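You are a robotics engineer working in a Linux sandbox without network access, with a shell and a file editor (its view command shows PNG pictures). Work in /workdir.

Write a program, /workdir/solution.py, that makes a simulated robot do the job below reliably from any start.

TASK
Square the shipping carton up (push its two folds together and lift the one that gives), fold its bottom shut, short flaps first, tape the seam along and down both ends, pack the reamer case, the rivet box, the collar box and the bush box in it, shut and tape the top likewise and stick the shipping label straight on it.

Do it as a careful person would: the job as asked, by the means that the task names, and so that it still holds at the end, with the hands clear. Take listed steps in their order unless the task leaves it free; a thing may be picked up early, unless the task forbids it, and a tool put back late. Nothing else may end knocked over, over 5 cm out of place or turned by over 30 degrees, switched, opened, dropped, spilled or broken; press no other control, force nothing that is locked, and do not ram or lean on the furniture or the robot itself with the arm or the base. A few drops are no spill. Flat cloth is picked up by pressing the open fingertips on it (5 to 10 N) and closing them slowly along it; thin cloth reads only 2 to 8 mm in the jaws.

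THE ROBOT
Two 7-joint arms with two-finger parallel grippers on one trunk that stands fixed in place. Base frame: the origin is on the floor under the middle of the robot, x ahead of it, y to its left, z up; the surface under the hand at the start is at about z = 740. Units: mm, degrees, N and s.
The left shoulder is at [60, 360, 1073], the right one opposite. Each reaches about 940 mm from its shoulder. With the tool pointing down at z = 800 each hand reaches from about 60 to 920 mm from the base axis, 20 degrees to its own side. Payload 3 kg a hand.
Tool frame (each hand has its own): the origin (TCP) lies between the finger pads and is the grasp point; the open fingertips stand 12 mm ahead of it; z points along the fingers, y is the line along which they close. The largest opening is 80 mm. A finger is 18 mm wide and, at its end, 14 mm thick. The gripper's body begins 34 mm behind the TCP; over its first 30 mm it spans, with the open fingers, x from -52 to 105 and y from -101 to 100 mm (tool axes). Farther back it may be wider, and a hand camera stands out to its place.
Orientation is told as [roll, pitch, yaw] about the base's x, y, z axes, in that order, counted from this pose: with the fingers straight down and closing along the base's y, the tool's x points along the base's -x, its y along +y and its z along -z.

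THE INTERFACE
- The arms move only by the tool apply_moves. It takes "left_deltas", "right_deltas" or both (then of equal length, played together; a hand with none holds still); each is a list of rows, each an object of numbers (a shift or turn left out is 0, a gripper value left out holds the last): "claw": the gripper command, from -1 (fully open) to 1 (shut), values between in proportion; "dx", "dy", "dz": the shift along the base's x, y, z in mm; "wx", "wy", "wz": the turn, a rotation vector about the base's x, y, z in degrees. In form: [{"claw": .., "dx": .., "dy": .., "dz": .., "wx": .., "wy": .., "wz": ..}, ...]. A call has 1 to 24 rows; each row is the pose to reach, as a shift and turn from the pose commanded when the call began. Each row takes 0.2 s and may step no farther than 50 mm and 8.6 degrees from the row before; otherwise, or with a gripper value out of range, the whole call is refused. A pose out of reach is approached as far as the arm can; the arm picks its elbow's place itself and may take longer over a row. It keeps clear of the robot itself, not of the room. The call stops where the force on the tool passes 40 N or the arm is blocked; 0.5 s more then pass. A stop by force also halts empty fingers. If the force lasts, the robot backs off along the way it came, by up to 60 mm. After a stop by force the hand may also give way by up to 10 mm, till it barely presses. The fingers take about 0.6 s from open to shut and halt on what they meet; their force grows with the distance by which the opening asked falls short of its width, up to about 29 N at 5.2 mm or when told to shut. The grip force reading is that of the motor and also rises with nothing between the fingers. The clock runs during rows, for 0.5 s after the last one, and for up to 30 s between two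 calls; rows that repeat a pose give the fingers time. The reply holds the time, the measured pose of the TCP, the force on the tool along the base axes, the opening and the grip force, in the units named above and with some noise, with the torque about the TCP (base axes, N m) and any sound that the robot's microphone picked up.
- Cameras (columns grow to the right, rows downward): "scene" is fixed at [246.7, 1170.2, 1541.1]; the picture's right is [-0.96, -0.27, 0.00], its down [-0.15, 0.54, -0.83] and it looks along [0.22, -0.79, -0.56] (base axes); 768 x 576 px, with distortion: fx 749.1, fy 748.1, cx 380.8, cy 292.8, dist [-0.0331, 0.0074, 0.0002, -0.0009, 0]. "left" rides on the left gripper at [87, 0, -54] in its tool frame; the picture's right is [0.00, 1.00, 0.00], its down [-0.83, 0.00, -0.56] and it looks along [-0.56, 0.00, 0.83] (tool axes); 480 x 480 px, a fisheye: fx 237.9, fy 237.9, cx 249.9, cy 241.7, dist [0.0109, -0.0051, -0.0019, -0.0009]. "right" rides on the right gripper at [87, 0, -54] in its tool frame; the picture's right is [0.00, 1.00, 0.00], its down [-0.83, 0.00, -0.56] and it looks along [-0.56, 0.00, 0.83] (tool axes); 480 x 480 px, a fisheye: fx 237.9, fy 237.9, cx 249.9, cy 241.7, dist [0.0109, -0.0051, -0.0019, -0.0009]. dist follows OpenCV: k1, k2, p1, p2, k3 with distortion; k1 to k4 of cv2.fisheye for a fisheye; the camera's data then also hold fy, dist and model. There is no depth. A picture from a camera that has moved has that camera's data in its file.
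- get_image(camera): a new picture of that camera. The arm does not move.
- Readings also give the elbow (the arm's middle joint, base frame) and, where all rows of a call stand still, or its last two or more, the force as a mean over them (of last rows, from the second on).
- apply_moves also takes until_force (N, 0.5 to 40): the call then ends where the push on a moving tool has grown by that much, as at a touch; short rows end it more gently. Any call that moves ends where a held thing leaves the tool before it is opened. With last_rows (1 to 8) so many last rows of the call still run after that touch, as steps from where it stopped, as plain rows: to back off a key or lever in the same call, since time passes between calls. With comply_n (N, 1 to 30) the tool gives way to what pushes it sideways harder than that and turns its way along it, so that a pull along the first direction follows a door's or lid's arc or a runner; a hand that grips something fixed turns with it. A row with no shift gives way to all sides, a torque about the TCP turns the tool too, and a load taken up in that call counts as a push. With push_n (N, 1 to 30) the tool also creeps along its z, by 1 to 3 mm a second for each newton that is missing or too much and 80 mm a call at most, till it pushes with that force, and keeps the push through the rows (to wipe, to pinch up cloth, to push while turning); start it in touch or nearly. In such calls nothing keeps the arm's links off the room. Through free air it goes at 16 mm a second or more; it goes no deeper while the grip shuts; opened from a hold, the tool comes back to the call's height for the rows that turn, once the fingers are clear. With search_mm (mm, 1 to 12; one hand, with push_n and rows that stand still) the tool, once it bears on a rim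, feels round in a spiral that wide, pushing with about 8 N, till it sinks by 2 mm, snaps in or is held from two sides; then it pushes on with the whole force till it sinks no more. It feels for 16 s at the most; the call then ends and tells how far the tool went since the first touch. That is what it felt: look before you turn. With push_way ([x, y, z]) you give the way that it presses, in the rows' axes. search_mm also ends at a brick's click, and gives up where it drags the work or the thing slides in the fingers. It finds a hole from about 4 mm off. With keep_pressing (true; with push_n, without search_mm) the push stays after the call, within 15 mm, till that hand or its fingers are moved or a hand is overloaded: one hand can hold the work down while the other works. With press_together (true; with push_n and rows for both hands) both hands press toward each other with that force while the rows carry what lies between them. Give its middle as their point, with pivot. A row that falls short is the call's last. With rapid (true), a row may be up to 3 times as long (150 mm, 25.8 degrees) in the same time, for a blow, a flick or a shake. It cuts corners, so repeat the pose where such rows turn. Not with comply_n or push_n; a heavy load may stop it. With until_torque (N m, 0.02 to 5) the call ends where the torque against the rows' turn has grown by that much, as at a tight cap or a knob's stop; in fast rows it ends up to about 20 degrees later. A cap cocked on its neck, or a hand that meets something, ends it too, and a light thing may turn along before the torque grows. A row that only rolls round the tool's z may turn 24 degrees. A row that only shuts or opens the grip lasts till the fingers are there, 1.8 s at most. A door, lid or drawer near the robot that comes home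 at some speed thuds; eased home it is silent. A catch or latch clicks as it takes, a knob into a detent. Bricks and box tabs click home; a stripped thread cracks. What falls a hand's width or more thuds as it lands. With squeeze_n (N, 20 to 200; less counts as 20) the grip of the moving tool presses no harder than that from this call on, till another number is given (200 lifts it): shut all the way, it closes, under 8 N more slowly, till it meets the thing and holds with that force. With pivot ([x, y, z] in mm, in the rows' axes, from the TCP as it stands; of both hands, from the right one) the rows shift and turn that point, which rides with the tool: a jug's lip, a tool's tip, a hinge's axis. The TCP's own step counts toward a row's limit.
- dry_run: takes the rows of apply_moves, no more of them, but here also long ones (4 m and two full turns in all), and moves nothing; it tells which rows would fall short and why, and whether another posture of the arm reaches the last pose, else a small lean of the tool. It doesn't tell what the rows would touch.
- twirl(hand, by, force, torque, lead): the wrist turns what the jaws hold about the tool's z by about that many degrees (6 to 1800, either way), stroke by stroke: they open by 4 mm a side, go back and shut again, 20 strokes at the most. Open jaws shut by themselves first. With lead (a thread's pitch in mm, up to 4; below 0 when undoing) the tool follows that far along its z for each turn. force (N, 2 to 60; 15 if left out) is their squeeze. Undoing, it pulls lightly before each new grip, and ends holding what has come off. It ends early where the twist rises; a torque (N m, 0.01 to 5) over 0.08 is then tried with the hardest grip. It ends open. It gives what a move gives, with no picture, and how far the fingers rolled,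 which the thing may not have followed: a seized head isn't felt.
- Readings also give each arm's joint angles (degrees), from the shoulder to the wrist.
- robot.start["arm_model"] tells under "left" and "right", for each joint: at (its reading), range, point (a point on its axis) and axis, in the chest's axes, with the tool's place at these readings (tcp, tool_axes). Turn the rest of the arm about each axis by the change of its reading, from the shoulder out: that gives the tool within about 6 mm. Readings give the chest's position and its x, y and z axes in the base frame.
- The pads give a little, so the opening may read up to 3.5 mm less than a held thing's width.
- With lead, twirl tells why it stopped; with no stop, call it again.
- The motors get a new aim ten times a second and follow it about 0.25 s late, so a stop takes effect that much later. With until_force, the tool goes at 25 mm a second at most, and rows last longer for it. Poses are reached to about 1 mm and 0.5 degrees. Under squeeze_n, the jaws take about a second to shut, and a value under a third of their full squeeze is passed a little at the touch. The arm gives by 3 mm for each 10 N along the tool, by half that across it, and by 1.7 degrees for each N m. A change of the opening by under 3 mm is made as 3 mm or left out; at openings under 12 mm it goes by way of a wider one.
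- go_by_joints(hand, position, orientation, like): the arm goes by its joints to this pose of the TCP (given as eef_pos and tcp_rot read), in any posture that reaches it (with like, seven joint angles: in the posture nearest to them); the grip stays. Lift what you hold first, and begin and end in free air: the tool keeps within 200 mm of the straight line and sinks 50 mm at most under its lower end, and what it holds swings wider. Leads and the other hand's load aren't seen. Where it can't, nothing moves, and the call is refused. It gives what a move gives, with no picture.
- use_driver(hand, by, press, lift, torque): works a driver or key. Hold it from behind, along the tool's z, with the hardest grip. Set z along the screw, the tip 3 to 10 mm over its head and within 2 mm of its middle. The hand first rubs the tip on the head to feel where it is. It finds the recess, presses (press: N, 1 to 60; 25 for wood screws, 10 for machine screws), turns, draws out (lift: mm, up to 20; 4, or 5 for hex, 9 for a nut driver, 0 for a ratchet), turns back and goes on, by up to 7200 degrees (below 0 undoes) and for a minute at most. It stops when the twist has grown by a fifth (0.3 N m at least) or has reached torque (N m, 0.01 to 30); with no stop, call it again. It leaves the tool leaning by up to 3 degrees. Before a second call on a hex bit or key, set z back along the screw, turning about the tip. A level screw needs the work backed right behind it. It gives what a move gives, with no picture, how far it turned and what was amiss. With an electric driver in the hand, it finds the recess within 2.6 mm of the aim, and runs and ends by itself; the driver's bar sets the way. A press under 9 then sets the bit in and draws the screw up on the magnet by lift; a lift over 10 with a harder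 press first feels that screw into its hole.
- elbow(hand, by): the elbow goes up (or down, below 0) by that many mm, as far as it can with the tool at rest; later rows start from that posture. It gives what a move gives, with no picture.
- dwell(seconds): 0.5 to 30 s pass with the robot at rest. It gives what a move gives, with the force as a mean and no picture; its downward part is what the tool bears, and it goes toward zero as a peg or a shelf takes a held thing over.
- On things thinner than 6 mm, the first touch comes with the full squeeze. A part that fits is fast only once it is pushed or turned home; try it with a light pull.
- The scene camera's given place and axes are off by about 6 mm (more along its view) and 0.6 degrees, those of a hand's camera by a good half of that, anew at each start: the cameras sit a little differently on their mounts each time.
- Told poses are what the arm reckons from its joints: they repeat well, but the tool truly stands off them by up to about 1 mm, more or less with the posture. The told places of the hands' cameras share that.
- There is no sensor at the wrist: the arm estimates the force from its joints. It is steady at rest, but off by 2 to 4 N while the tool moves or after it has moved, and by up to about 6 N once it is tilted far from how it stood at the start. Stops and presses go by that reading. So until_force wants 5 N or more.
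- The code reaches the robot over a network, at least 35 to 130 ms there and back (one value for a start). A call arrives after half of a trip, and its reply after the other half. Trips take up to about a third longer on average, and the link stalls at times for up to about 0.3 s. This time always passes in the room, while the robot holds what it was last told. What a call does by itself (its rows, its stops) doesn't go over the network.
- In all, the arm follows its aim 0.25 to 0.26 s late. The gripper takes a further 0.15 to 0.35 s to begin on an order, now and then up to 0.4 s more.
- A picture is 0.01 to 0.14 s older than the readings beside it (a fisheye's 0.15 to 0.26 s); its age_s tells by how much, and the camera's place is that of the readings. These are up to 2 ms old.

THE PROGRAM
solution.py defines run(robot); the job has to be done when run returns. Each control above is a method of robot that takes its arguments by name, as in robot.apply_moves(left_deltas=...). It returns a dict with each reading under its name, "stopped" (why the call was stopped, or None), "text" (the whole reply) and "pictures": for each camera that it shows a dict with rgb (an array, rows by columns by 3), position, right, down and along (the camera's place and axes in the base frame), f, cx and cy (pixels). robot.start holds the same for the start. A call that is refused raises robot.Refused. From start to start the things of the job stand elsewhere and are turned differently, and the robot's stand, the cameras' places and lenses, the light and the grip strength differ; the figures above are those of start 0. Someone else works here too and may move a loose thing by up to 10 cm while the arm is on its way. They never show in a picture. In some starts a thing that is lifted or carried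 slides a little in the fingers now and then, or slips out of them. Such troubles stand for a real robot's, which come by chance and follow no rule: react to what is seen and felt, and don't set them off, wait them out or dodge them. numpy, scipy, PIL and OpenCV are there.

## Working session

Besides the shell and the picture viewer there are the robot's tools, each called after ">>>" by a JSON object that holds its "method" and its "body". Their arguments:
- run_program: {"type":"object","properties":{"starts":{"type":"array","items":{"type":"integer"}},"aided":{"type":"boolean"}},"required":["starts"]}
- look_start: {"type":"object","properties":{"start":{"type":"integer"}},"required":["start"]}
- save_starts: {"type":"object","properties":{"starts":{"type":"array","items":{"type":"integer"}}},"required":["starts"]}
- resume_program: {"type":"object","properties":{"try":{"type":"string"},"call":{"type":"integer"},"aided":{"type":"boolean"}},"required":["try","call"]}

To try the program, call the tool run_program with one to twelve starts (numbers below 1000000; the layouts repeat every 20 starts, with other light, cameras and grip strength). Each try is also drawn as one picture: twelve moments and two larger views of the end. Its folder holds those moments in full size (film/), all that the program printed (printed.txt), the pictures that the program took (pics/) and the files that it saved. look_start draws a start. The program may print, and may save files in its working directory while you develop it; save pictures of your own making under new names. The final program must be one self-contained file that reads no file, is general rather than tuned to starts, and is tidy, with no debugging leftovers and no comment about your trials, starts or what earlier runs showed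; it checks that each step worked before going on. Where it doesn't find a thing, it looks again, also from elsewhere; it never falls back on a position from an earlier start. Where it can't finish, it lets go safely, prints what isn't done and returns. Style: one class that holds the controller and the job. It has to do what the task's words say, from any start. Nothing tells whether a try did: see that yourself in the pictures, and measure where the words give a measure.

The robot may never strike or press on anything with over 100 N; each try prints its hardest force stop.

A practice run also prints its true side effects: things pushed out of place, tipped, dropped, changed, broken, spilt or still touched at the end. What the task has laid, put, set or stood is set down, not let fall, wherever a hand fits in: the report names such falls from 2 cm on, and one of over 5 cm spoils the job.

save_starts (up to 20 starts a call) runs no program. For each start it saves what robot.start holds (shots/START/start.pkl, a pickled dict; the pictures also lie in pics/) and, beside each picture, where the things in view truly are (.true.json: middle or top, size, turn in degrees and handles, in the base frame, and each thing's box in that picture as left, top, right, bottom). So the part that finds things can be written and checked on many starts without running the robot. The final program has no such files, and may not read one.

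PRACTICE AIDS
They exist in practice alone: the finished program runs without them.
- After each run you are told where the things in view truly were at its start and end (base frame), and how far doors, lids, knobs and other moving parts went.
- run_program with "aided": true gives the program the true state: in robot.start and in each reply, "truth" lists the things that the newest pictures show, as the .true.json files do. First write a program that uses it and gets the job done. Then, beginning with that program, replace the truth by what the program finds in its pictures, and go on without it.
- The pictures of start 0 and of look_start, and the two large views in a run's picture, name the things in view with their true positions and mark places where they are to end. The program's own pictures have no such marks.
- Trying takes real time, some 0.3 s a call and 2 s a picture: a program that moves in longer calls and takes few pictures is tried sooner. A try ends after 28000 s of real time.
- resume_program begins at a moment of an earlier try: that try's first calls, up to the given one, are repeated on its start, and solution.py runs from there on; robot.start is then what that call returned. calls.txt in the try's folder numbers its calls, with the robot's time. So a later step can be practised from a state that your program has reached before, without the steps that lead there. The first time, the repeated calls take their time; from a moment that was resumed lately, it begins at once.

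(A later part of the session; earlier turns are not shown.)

View /workdir/runs/101_start300/film.png

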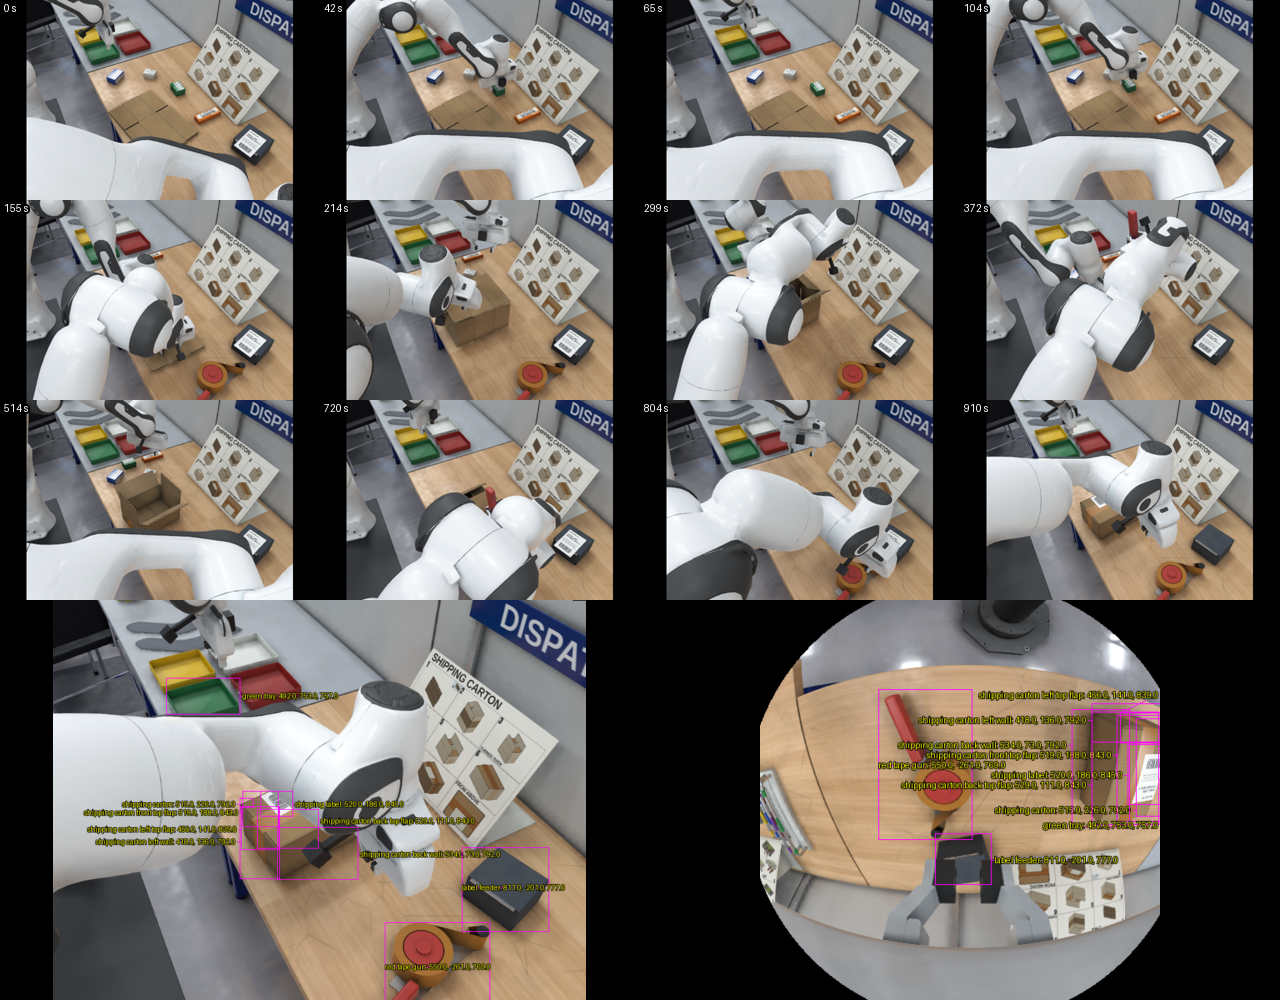

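```bash
cd /workdir; cat > dev/lastpic.py <<'E'
import sys,glob,cv2,json,numpy as np
T=[]
for d in sorted(glob.glob(f'/workdir/runs/{sys.argv[1]}_*')):
    f=sorted(glob.glob(d+'/pics/*_left.png'))[-1]; im=cv2.imread(f)
    c=cv2.resize(im[40:400,60:420],(390,390),interpolation=cv2.INTER_CUBIC); cv2.putText(c,d.split('start')[1]+' '+f.split('/')[-1][:3],(5,25),0,.8,(0,0,255),2); T.append(c)
while len(T)%4: T.append(T[0]*0)
cv2.imwrite('/tmp/a.png',np.vstack([np.hstack(T[i:i+4]) for i in range(0,len(T),4)]))
E
python3 dev/lastpic.py 101
```

```text
(no output)
```

View /tmp/a.png

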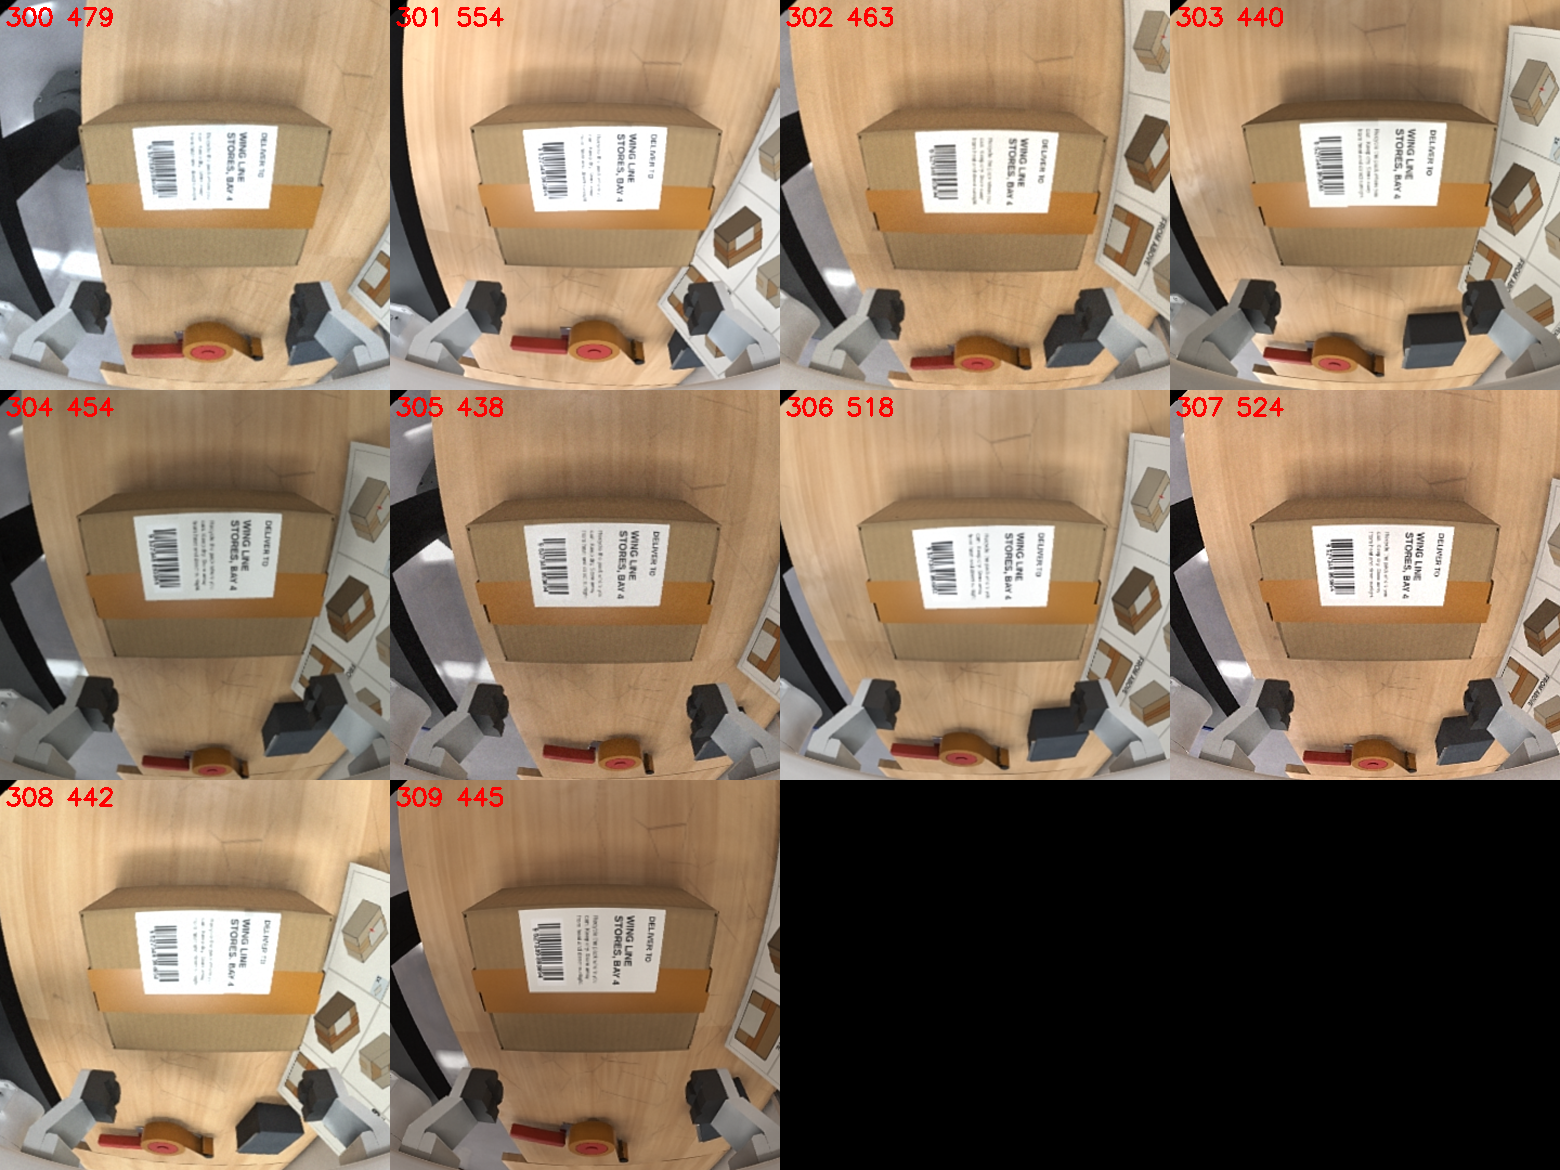

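```bash
cd /workdir; grep -n "fingers missed" -B45 -A12 solution.py | sed -n 1,140p; head -5 runs/101_start300/calls.txt | cut -c1-300
```

```text
1010-            point = way * offset, 0, 12 - depth + np.sign(depth - 12) * abs(lean) / 4
1011-            upright = box @ turn(Z, 90 * (1 - across)) @ tool(point, -Z, way * X)
1012-            pose = upright @ shift(0, 12 * sin(lean), 0) @ turn(X, lean) @ turn(Y, pitch)
1013-            upright = upright @ turn(Y, pitch)
1014-            opening = min(80, size[across] + 16)
1015-            room = min(self.room(descent(pose), opening, name, carton), self.reach("left", descent(pose)))
1016-            cost = (30 * max(0, 8 - room) + abs(self.heading("left", pose) + 40) / 4
1017-                    + max(0, 320 - self.stretch("left", shift(0, 0, 90) @ pose))
1018-                    + 2 * abs(lean) + pitch + 3 * abs(offset) * (not packing) + 50 * (1 - across))
1019-            options.append(SimpleNamespace(cost=cost, room=room, upright=upright, pose=pose, opening=opening,
1020-                                           span=size[across], depth=depth))
1021-        return min(options, key=lambda option: option.cost)
1022-
1023-    def carry(self, goal, **options):
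1024-        """Lead the left hand low over the boxes where its way is clear, else above everything."""
1025-        start, (name, _) = self.aim["left"], self.load.get("left", (None, None))
1026-        opening, overhang = (self.opening("left"), self.sizes[name][0] / 2 + 16) if name else (80, 10)
1027-        for height in (0, 830, 900, 960, 1040):
1028-            corners = [start] + self.route("left", goal, max(height, goal[2, 3]))
1029-            way = [blend(*pair, share) for pair in zip(corners[1:3], corners[2:4]) for share in np.linspace(0.1, 1, 10)]
1030-            short = np.linalg.norm(goal[:2, 3] - start[:2, 3]) < 20 and apart(start, goal)[1] < 15
1031-            if short or height and self.room(way + raised(way, -35), opening, name, overhang=overhang) > 12:
1032-                break
1033-        self.travel(left=goal, height=max(height, goal[2, 3]), **options)
1034-
1035-    def hover(self, name, packing):
1036-        """Follow a box until it is seen where it was expected. Returns the grasp, if there is room for one."""
1037-        self.park("right")
1038-        moved = True
1039-        for _ in range(6):
1040-            before, grasp = self.boxes[name], self.best_grasp(name, packing)
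1041-            if grasp.room < 0 or not moved:
1042-                return grasp if grasp.room >= 0 else None
1043-            self.carry(shift(0, 0, 90) @ grasp.pose, opening=grasp.opening, hold=1)
1044-            self.raise_elbow("left")
1045-            views = self.look("left")
1046-            self.find_box(name, views)
1047-            self.check_neighbours(name, views)
1048-            moved = apart(before, self.boxes[name])[0] > 15
1049-        raise RuntimeError(f"the {name} does not stay in one place")
1050-
1051-    def pick(self, name, grasp):
1052-        """Grasp a box and lift it. Returns the tool's pose in the frame of the box's top."""
1053-        clear = grasp.depth + 8 + max(0, 36 - self.sizes[name][2])
1054-        self.carry(shift(0, 0, clear) @ grasp.pose, opening=grasp.opening, mm=25)
1055:        require(not self.move(left=grasp.pose, mm=5, hold=1, until_force=10), f"the fingers missed the {name}")
1056-        require(abs(self.grip("left", 0, 3) - grasp.span) < 5, f"the fingers did not close on the {name}")
1057-        box, held = self.boxes[name], np.linalg.inv(self.boxes[name]) @ grasp.upright
1058-        self.load["left"] = name, lambda: self.set_down(name, held, box)
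1059-        self.move(left=shift(0, 0, 45) @ grasp.pose, mm=15)
1060-        require(self.opening("left") > grasp.span - 5, f"the {name} slipped out")
1061-        return held
1062-
1063-    def release(self, hand, extra):
1064-        self.grip(hand, min(80, self.opening(hand) + extra))
1065-        del self.load[hand]
1066-
1067-    def set_down(self, name, held, box):
1068-        pose = max((box @ turn(Z, half) @ held for half in (0, 180)),
1069-                   key=lambda pose: min(8, self.room(descent(pose), self.opening("left") + 14, name),
1070-                                        self.reach("left", descent(pose)))
1071-                   - abs(self.heading("left", pose) + 40) / 120)
1072-        self.carry(shift(0, 0, 16) @ pose)
1073-        self.move(left=shift(0, 0, -1) @ pose, mm=4, hold=1, until_force=8)
1074-        self.release("left", 14)
1075-        self.move(left=shift(0, 0, 90) @ pose, hold=1)
1076-        self.boxes[name] = box
1077-
1078-    def plan_drag(self, hand, name, top, outline, others, grasp_room):
1079-        """Poses of a hand that draws a thing by its top to where grasp_room, given the shift, is larger."""
1080-        options = []
1081-        for angle, distance in itertools.product(range(0, 360, 20), (50, 90, 130)):
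1082-            way = rot(Z, angle) @ X
1083-            poses = [leaning(way, 32, top + (10 + step) * way) for step in np.linspace(0, distance, 5)]
1084-            edge = np.concatenate([rim(outline) + share * distance * way for share in (0.3, 0.65, 1)])
1085-            room = min(10, self.room(poses + raised(poses, 15) + descent(poses[-1]), 20, name),
1086-                       clearance(edge, others), self.reach(hand, poses + descent(poses[-1])),
1087-                       edge[:, 0].min() - min(self.near_edge, outline[:, 0].min()), self.left_edge - edge[:, 1].max())
1088-            options.append((room, distance, frame(distance * way), poses))
1089-        room, _, step, poses = max(sorted(options, key=lambda option: -option[0])[:16],
1090-                                   key=lambda option: 3 * option[0] - option[1] / 20 + min(grasp_room(option[2]), 25))
1091-        require(room > -8, f"there is no room to get at the {name}")
1092-        return step, poses
1093-
1094-    def drag(self, hand, name, poses, push):
1095-        self.one(hand, raised([poses[-1], poses[0]], 40), opening=20, mm=25)
1096:        require(self.one(hand, shift(0, 0, -12) @ poses[0], mm=4, until_force=7), f"the fingers missed the {name}")
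1097-        self.one(hand, self.aim[hand], hold=3, push_n=push, push_way=[0, 0, -1])
1098-        self.one(hand, frame(gap(poses[0], poses[-1])[0]) @ self.aim[hand], mm=10, push_n=push, push_way=[0, 0, -1])
1099-        self.aim[hand] = self.pose(hand)
1100-        self.one(hand, raised(poses[-1:], 20) + raised(poses[-1:], 150), opening=20, hold=1)
1101-
1102-    def set_aside(self, name):
1103-        """Carry a box to a free place or, if there is no room to grasp it, draw it into the open."""
1104-        grasp, box = self.hover(name, False), self.boxes[name]
1105-        if grasp:
1106-            goal = self.free_place(name)
1107-            self.set_down(name, self.pick(name, grasp), goal)
1108-            self.find_box(name, self.look("left"))
--
1216-            return pair
1217-
1218-        path = []
1219-        for share in np.linspace(0, 1, 16):
1220-            angle = share * turning
1221-            height = TABLE + across[0] * sin(angle) + across[1] * cos(angle) + 10
1222-            where = start[:2, 3] + (goal - start[:2, 3]) * share
1223-            yaw = self.slant - 90 + wrap(yaw_of(start) + 90 - self.slant) * (1 - share)
1224-            path.append(level(*where, height, yaw) @ turn(X, -angle))
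1225-        self.stand_by(yaw=90, opening=52)
1226-        self.both([raised(hands(start, 45), 60), hands(start, 30)])
1227-        self.both([hands(start, 10)], mm=10, hold=2)
1228-        free = self.force("right") - self.force("left")
1229-        for off in (-4, -6, -8):
1230-            self.both([hands(start, off)], mm=2.5, hold=2)
1231-            pinch = (self.force("right") - self.force("left") - free) @ start[:3, 0] / 2
1232-            if pinch > 7:
1233-                break
1234-        require(pinch > 4, "the hands found no hold on the carton")
1235-        self.both([hands(pose, off) for pose in path], mm=15, hold=1)
1236-        landed = shift(0, 0, -9.5) @ path[-1]
1237-        self.both([hands(landed, off)], mm=4, hold=1)
1238-        self.both([hands(landed, 30)], mm=8)
1239-        self.both([raised(hands(landed, 60), 50)])
1240-
1241-    def put_right(self):
1242-        """Lift the standing carton back to the working spot if it has come off it."""
1243-        home = self.home(self.foot)
1244-        far, angle = apart(self.carton, home)
1245-        if far > 25 or angle > 8:
1246-            self.tip_over(self.carton @ turn(Z, -90), 78, (108, self.foot), (0, 18), self.spot, 0)
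1247-            self.carton = home
1248-            self.find_carton(self.flaps)
1249-
1250-    def stand_up(self):
1251-        """Stand the tube on its top flaps."""
1252-        self.tip_over(self.carton @ turn(X, -90), 108, (126, 78), (0, 25), self.spot)
1253-        self.carton = self.home(self.foot) @ turn(Z, -90)
1254-        self.find_carton(OPEN)
1255-
1 3.4 s apply_moves
2 3.5 s get_image
3 3.6 s get_image
4 6.6 s apply_moves
5 6.6 s get_image
```

```bash
cd /workdir; sed -n 1,140p runs/101_start300/calls.txt | awk '{printf "%s:%s:%s  ", $1,$2,substr($4,1,5)} END{print ""}'; ls runs/101_start300/pics | grep png | head -50 | tr '\n' ' '; sed -n 1102,1190p solution.py
```

```text
1:3.4:apply  2:3.5:get_i  3:3.6:get_i  4:6.6:apply  5:6.6:get_i  6:6.8:get_i  7:11.5:apply  8:11.6:get_i  9:11.7:get_i  10:24.7:apply  11:26.0:go_by  12:26.1:get_i  13:26.2:get_i  14:30.3:apply  15:34.3:apply  16:35.4:elbow  17:35.5:get_i  18:38.4:apply  19:40.4:apply  20:42.2:apply  21:43.4:apply  22:43.9:apply  23:45.0:dwell  24:46.6:apply  25:48.0:apply  26:49.2:apply  27:50.0:apply  28:53.1:apply  29:54.1:go_by  30:56.9:apply  31:57.8:go_by  32:59.9:apply  33:60.7:go_by  34:60.8:get_i  35:60.9:get_i  36:65.3:apply  37:69.5:apply  38:70.4:elbow  39:70.5:get_i  40:73.7:apply  41:75.2:apply  42:76.2:dwell  43:77.6:apply  44:79.0:apply  45:80.2:apply  46:81.0:apply  47:84.5:apply  48:85.6:go_by  49:88.3:apply  50:89.3:go_by  51:91.5:apply  52:92.3:go_by  53:92.3:get_i  54:92.5:get_i  55:96.6:apply  56:100.5:apply  57:101.4:elbow  58:101.5:get_i  59:104.3:apply  60:106.3:apply  61:108.6:apply  62:109.8:apply  63:113.3:apply  64:115.2:apply  65:116.8:apply  66:118.1:apply  67:118.2:get_i  68:120.3:apply  69:124.3:apply  70:125.2:elbow  71:125.3:get_i  72:127.8:apply  73:130.2:apply  74:131.8:apply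  75:133.0:apply  76:136.6:apply  77:138.4:apply  78:140.0:apply  79:141.4:apply  80:141.5:get_i  81:146.1:apply  82:146.1:get_i  83:146.3:get_i  84:147.8:apply  85:149.4:apply  86:151.2:apply  87:154.6:apply  88:155.8:apply  89:157.6:apply  90:157.6:get_i  91:157.7:get_i  92:160.9:apply  93:163.7:apply  94:164.6:apply  95:166.0:apply  96:168.2:apply  97:173.6:apply  98:175.0:apply  99:177.2:apply  100:182.0:apply  101:202.6:dwell  102:207.1:apply  103:209.1:apply  104:210.9:apply  105:214.3:apply  106:214.4:get_i  107:214.5:get_i  108:219.2:apply  109:220.7:go_by  110:223.4:apply  111:224.8:apply  112:226.9:apply  113:230.9:apply  114:232.3:apply  115:233.9:apply  116:235.0:apply  117:239.0:apply  118:239.1:get_i  119:239.2:get_i  120:243.5:apply  121:244.8:go_by  122:246.7:go_by  123:249.6:apply  124:251.6:apply  125:255.0:apply  126:256.6:apply  127:257.6:apply  128:259.9:apply  129:260.0:get_i  130:260.1:get_i  131:264.8:apply  132:265.6:go_by  133:268.1:apply  134:273.5:apply  135:275.5:apply  136:278.2:apply  137:278.3:get_i  138:278.4:get_i  139:282.5:apply  140:283.5:go_by  
000_left.png 000_right.png 000_scene.png 002_left.png 003_right.png 006_left.png 007_right.png 009_left.png 011_right.png 015_left.png 016_right.png 022_left.png 043_left.png 044_right.png 050_left.png 067_left.png 068_right.png 073_left.png 084_left.png 089_left.png 100_left.png 103_left.png 104_right.png 112_left.png 113_right.png 132_left.png 133_right.png 146_left.png 147_right.png 158_left.png 159_right.png 167_left.png 168_right.png 188_left.png 189_right.png 194_right.png 198_right.png 200_right.png 209_right.png 234_right.png 241_left.png 242_right.png 244_right.png 256_left.png 257_right.png 270_left.png 271_right.png 279_left.png 280_right.png 287_left.png     def set_aside(self, name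):
        """Carry a box to a free place or, if there is no room to grasp it, draw it into the open."""
        grasp, box = self.hover(name, False), self.boxes[name]
        if grasp:
            goal = self.free_place(name)
            self.set_down(name, self.pick(name, grasp), goal)
            self.find_box(name, self.look("left"))
            return
        others = self.footprints(name) + self.fixtures()
        step, poses = self.plan_drag("left", name, box[:3, 3], self.footprint(name), others,
                                     lambda step: self.best_grasp(name, False, step @ box).room)
        self.carry(shift(0, 0, 150) @ poses[-1], opening=80, hold=1)
        self.find_box(name, self.look("left"), good=0.25)
        if apart(box, self.boxes[name])[0] < 12:
            self.drag("left", name, poses, 9)
            self.boxes[name] = step @ box

    # ---------------------------------------------------------------- squaring and turning

    def slide_flat(self):
        """Press the fingertips of both hands on the flat carton and slide it to the working spot."""
        def hands(pose, height):
            return [pose @ between @ tool(125 * outward + height * Z, -Z, outward) for outward in (-X, X)]

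        for _ in range(8):
            before, between = self.carton, shift(75, 0, 0) @ turn(Z, wrap(-90 - yaw_of(self.carton)) / 2)
            self.travel(*hands(before, 160), height=900, opening=60, hold=1)
            self.find_flat(self.look(*HANDS), around(place(before, (75, 0, 0)), 120))
            path = self.slide_path(self.carton)
            far, angle = apart(path[0], path[-1])
            if far < 10 and angle < 3:
                return
            if apart(before, self.carton)[0] > 20:
                if any(self.in_the_way(name) for name in self.boxes):
                    self.make_room()
                continue
            self.both([hands(self.carton, 45)])
            self.both([hands(self.carton, 24)], mm=5)
            self.both([hands(self.carton, 24)], hold=5, push_n=9)
            self.both([hands(pose, 24) for pose in path], mm=15, deg=5, hold=1, push_n=9)
            self.both([hands(path[-1], 80)], hold=1)
            self.aim = {hand: self.pose(hand) for hand in HANDS}
            self.carton = path[-1]
        raise RuntimeError("the flat carton could not be slid to the working spot")

    @staticmethod
    def on_folds(flat, angle, lift, pinch, lean_left=0.0, lean_right=0.0):
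        """Both hands on the folds of a carton opened by angle, its front wall lifted by lift."""
        corner = np.array([105, 0, 3 * max(cos(lift), cos(angle - lift))])
        first = corner + 210 * np.array([-cos(lift), 0, sin(lift)])
        second = corner + 150 * np.array([cos(angle - lift), 0, sin(angle - lift)])
        inward = pinch * (second - first) / np.linalg.norm(second - first)
        card_left = 3 * max(sin(lift + lean_left), sin(angle - lift - lean_left))
        card_right = 3 * max(sin(angle - lift + lean_right), sin(lift - lean_right))
        left = frame(first + inward, rot(Y, -lean_left)) @ tool((-9 - card_left, 0, 11), -Z, -X)
        right = frame(second - inward, rot(Y, lean_right)) @ tool(
            (9 + card_right, 0, 11 - 5 * min(1, angle / 30) * (angle > lift)), -Z, X)
        left[2, 3] = max(left[2, 3], 1.5 + 12 * cos(lean_left) + 9 * sin(lean_left))
        return flat @ left, flat @ right

    def square(self, overbend=134):
        """Push the folds together, lift the one that gives, and bend past square so that it stays."""
        if self.flat is not None and self.is_square():
            return
        self.make_room()
        self.slide_flat()
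        flat = self.flat = self.carton

        def beside(off, height):
            return (flat @ tool((-105 - off, 0, height), -Z, -X), flat @ tool((255 + off, 0, height), -Z, X))

        def opened(angle, lift=None):
            if lift is None:
                lift = np.interp(angle, (22, 40, 60, 90, 110, 130, 150), (22, 28, 30, 39, 48, 62, 74))
            return self.on_folds(flat, angle, lift, 1.5, min(42, max(0, angle - lift - 47)), max(0, lift - 47))

        self.stand_by(yaw=90, opening=60)
        self.both([beside(22, 150), beside(22, 30)])
        self.both([beside(22, 14)], mm=8)
        self.both([beside(9, 14)], mm=4)
        self.both([self.on_folds(flat, 0, 0, 11)], mm=2, hold=2)
        self.both([self.on_folds(flat, a, a, pinch) for a, pinch in ((3, 11), (7, 11), (14, 6), (22, 3))], mm=3)
        self.both([self.on_folds(flat, a, lift, 3) for a, lift in ((30, 26), (40, 28), (50, 29))], mm=8)
        self.both([opened(angle) for angle in np.linspace(60, overbend, 10)], mm=12, hold=1)
        self.call("dwell", seconds=20)
        self.both([opened(angle) for angle in np.linspace(overbend, 104, 6)]
                  + [opened(*pair) for pair in np.linspace((104, 45), (88, 4), 5)], mm=15, hold=1)
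        outward = flat[:3, 0]
        self.move(right=frame(55 * outward - 5 * Z) @ self.aim["right"], mm=8)
```

```bash
cd /workdir; python3 - <<'E'
import cv2,numpy as np
d='runs/101_start300/pics/'
T=[]
for n in ['022_left','043_left','050_left','073_left']:
    im=cv2.resize(cv2.imread(d+n+'.png'),(640,640),interpolation=cv2.INTER_CUBIC); cv2.putText(im,n,(5,25),0,.8,(0,0,255),2); T.append(im)
cv2.imwrite('/tmp/a.png',np.vstack([np.hstack(T[:2]),np.hstack(T[2:])]))
E
ls runs/101_start301/pics | grep png | tr '\n' ' '; awk '$4=="dwell"' runs/101_start301/calls.txt
```

```text
000_left.png 000_right.png 000_scene.png 002_left.png 003_right.png 006_left.png 007_right.png 010_left.png 011_right.png 015_left.png 016_right.png 020_left.png 032_left.png 037_left.png 048_left.png 053_left.png 064_left.png 067_left.png 068_right.png 076_left.png 077_right.png 099_left.png 100_right.png 112_left.png 113_right.png 125_left.png 126_right.png 134_left.png 135_right.png 155_left.png 156_right.png 162_right.png 166_right.png 169_right.png 177_right.png 202_right.png 210_left.png 211_right.png 213_right.png 215_right.png 227_right.png 240_left.png 241_right.png 243_left.png 244_right.png 256_left.png 257_right.png 265_left.png 266_right.png 270_left.png 288_left.png 289_right.png 293_left.png 295_left.png 296_right.png 300_left.png 312_left.png 315_left.png 316_right.png 320_left.png 337_left.png 338_right.png 341_left.png 343_left.png 344_right.png 347_left.png 348_right.png 350_left.png 351_right.png 353_left.png 354_right.png 356_left.png 357_right.png 360_left.png 371_left.png 376_left.png 387_left.png 392_left.png 406_left.png 407_right.png 412_left.png 415_left.png 425_left.png 428_left.png 429_right.png 448_left.png 449_right.png 454_right.png 458_right.png 460_right.png 468_right.png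 492_right.png 499_left.png 500_right.png 502_right.png 507_right.png 518_right.png 522_right.png 532_right.png 554_left.png 72 160.6 s dwell
122 276.0 s dwell
140 308.9 s dwell
151 332.6 s dwell
236 512.4 s dwell
282 615.1 s dwell
347 750.9 s dwell
394 853.4 s dwell
412 887.7 s dwell
423 911.8 s dwell
```

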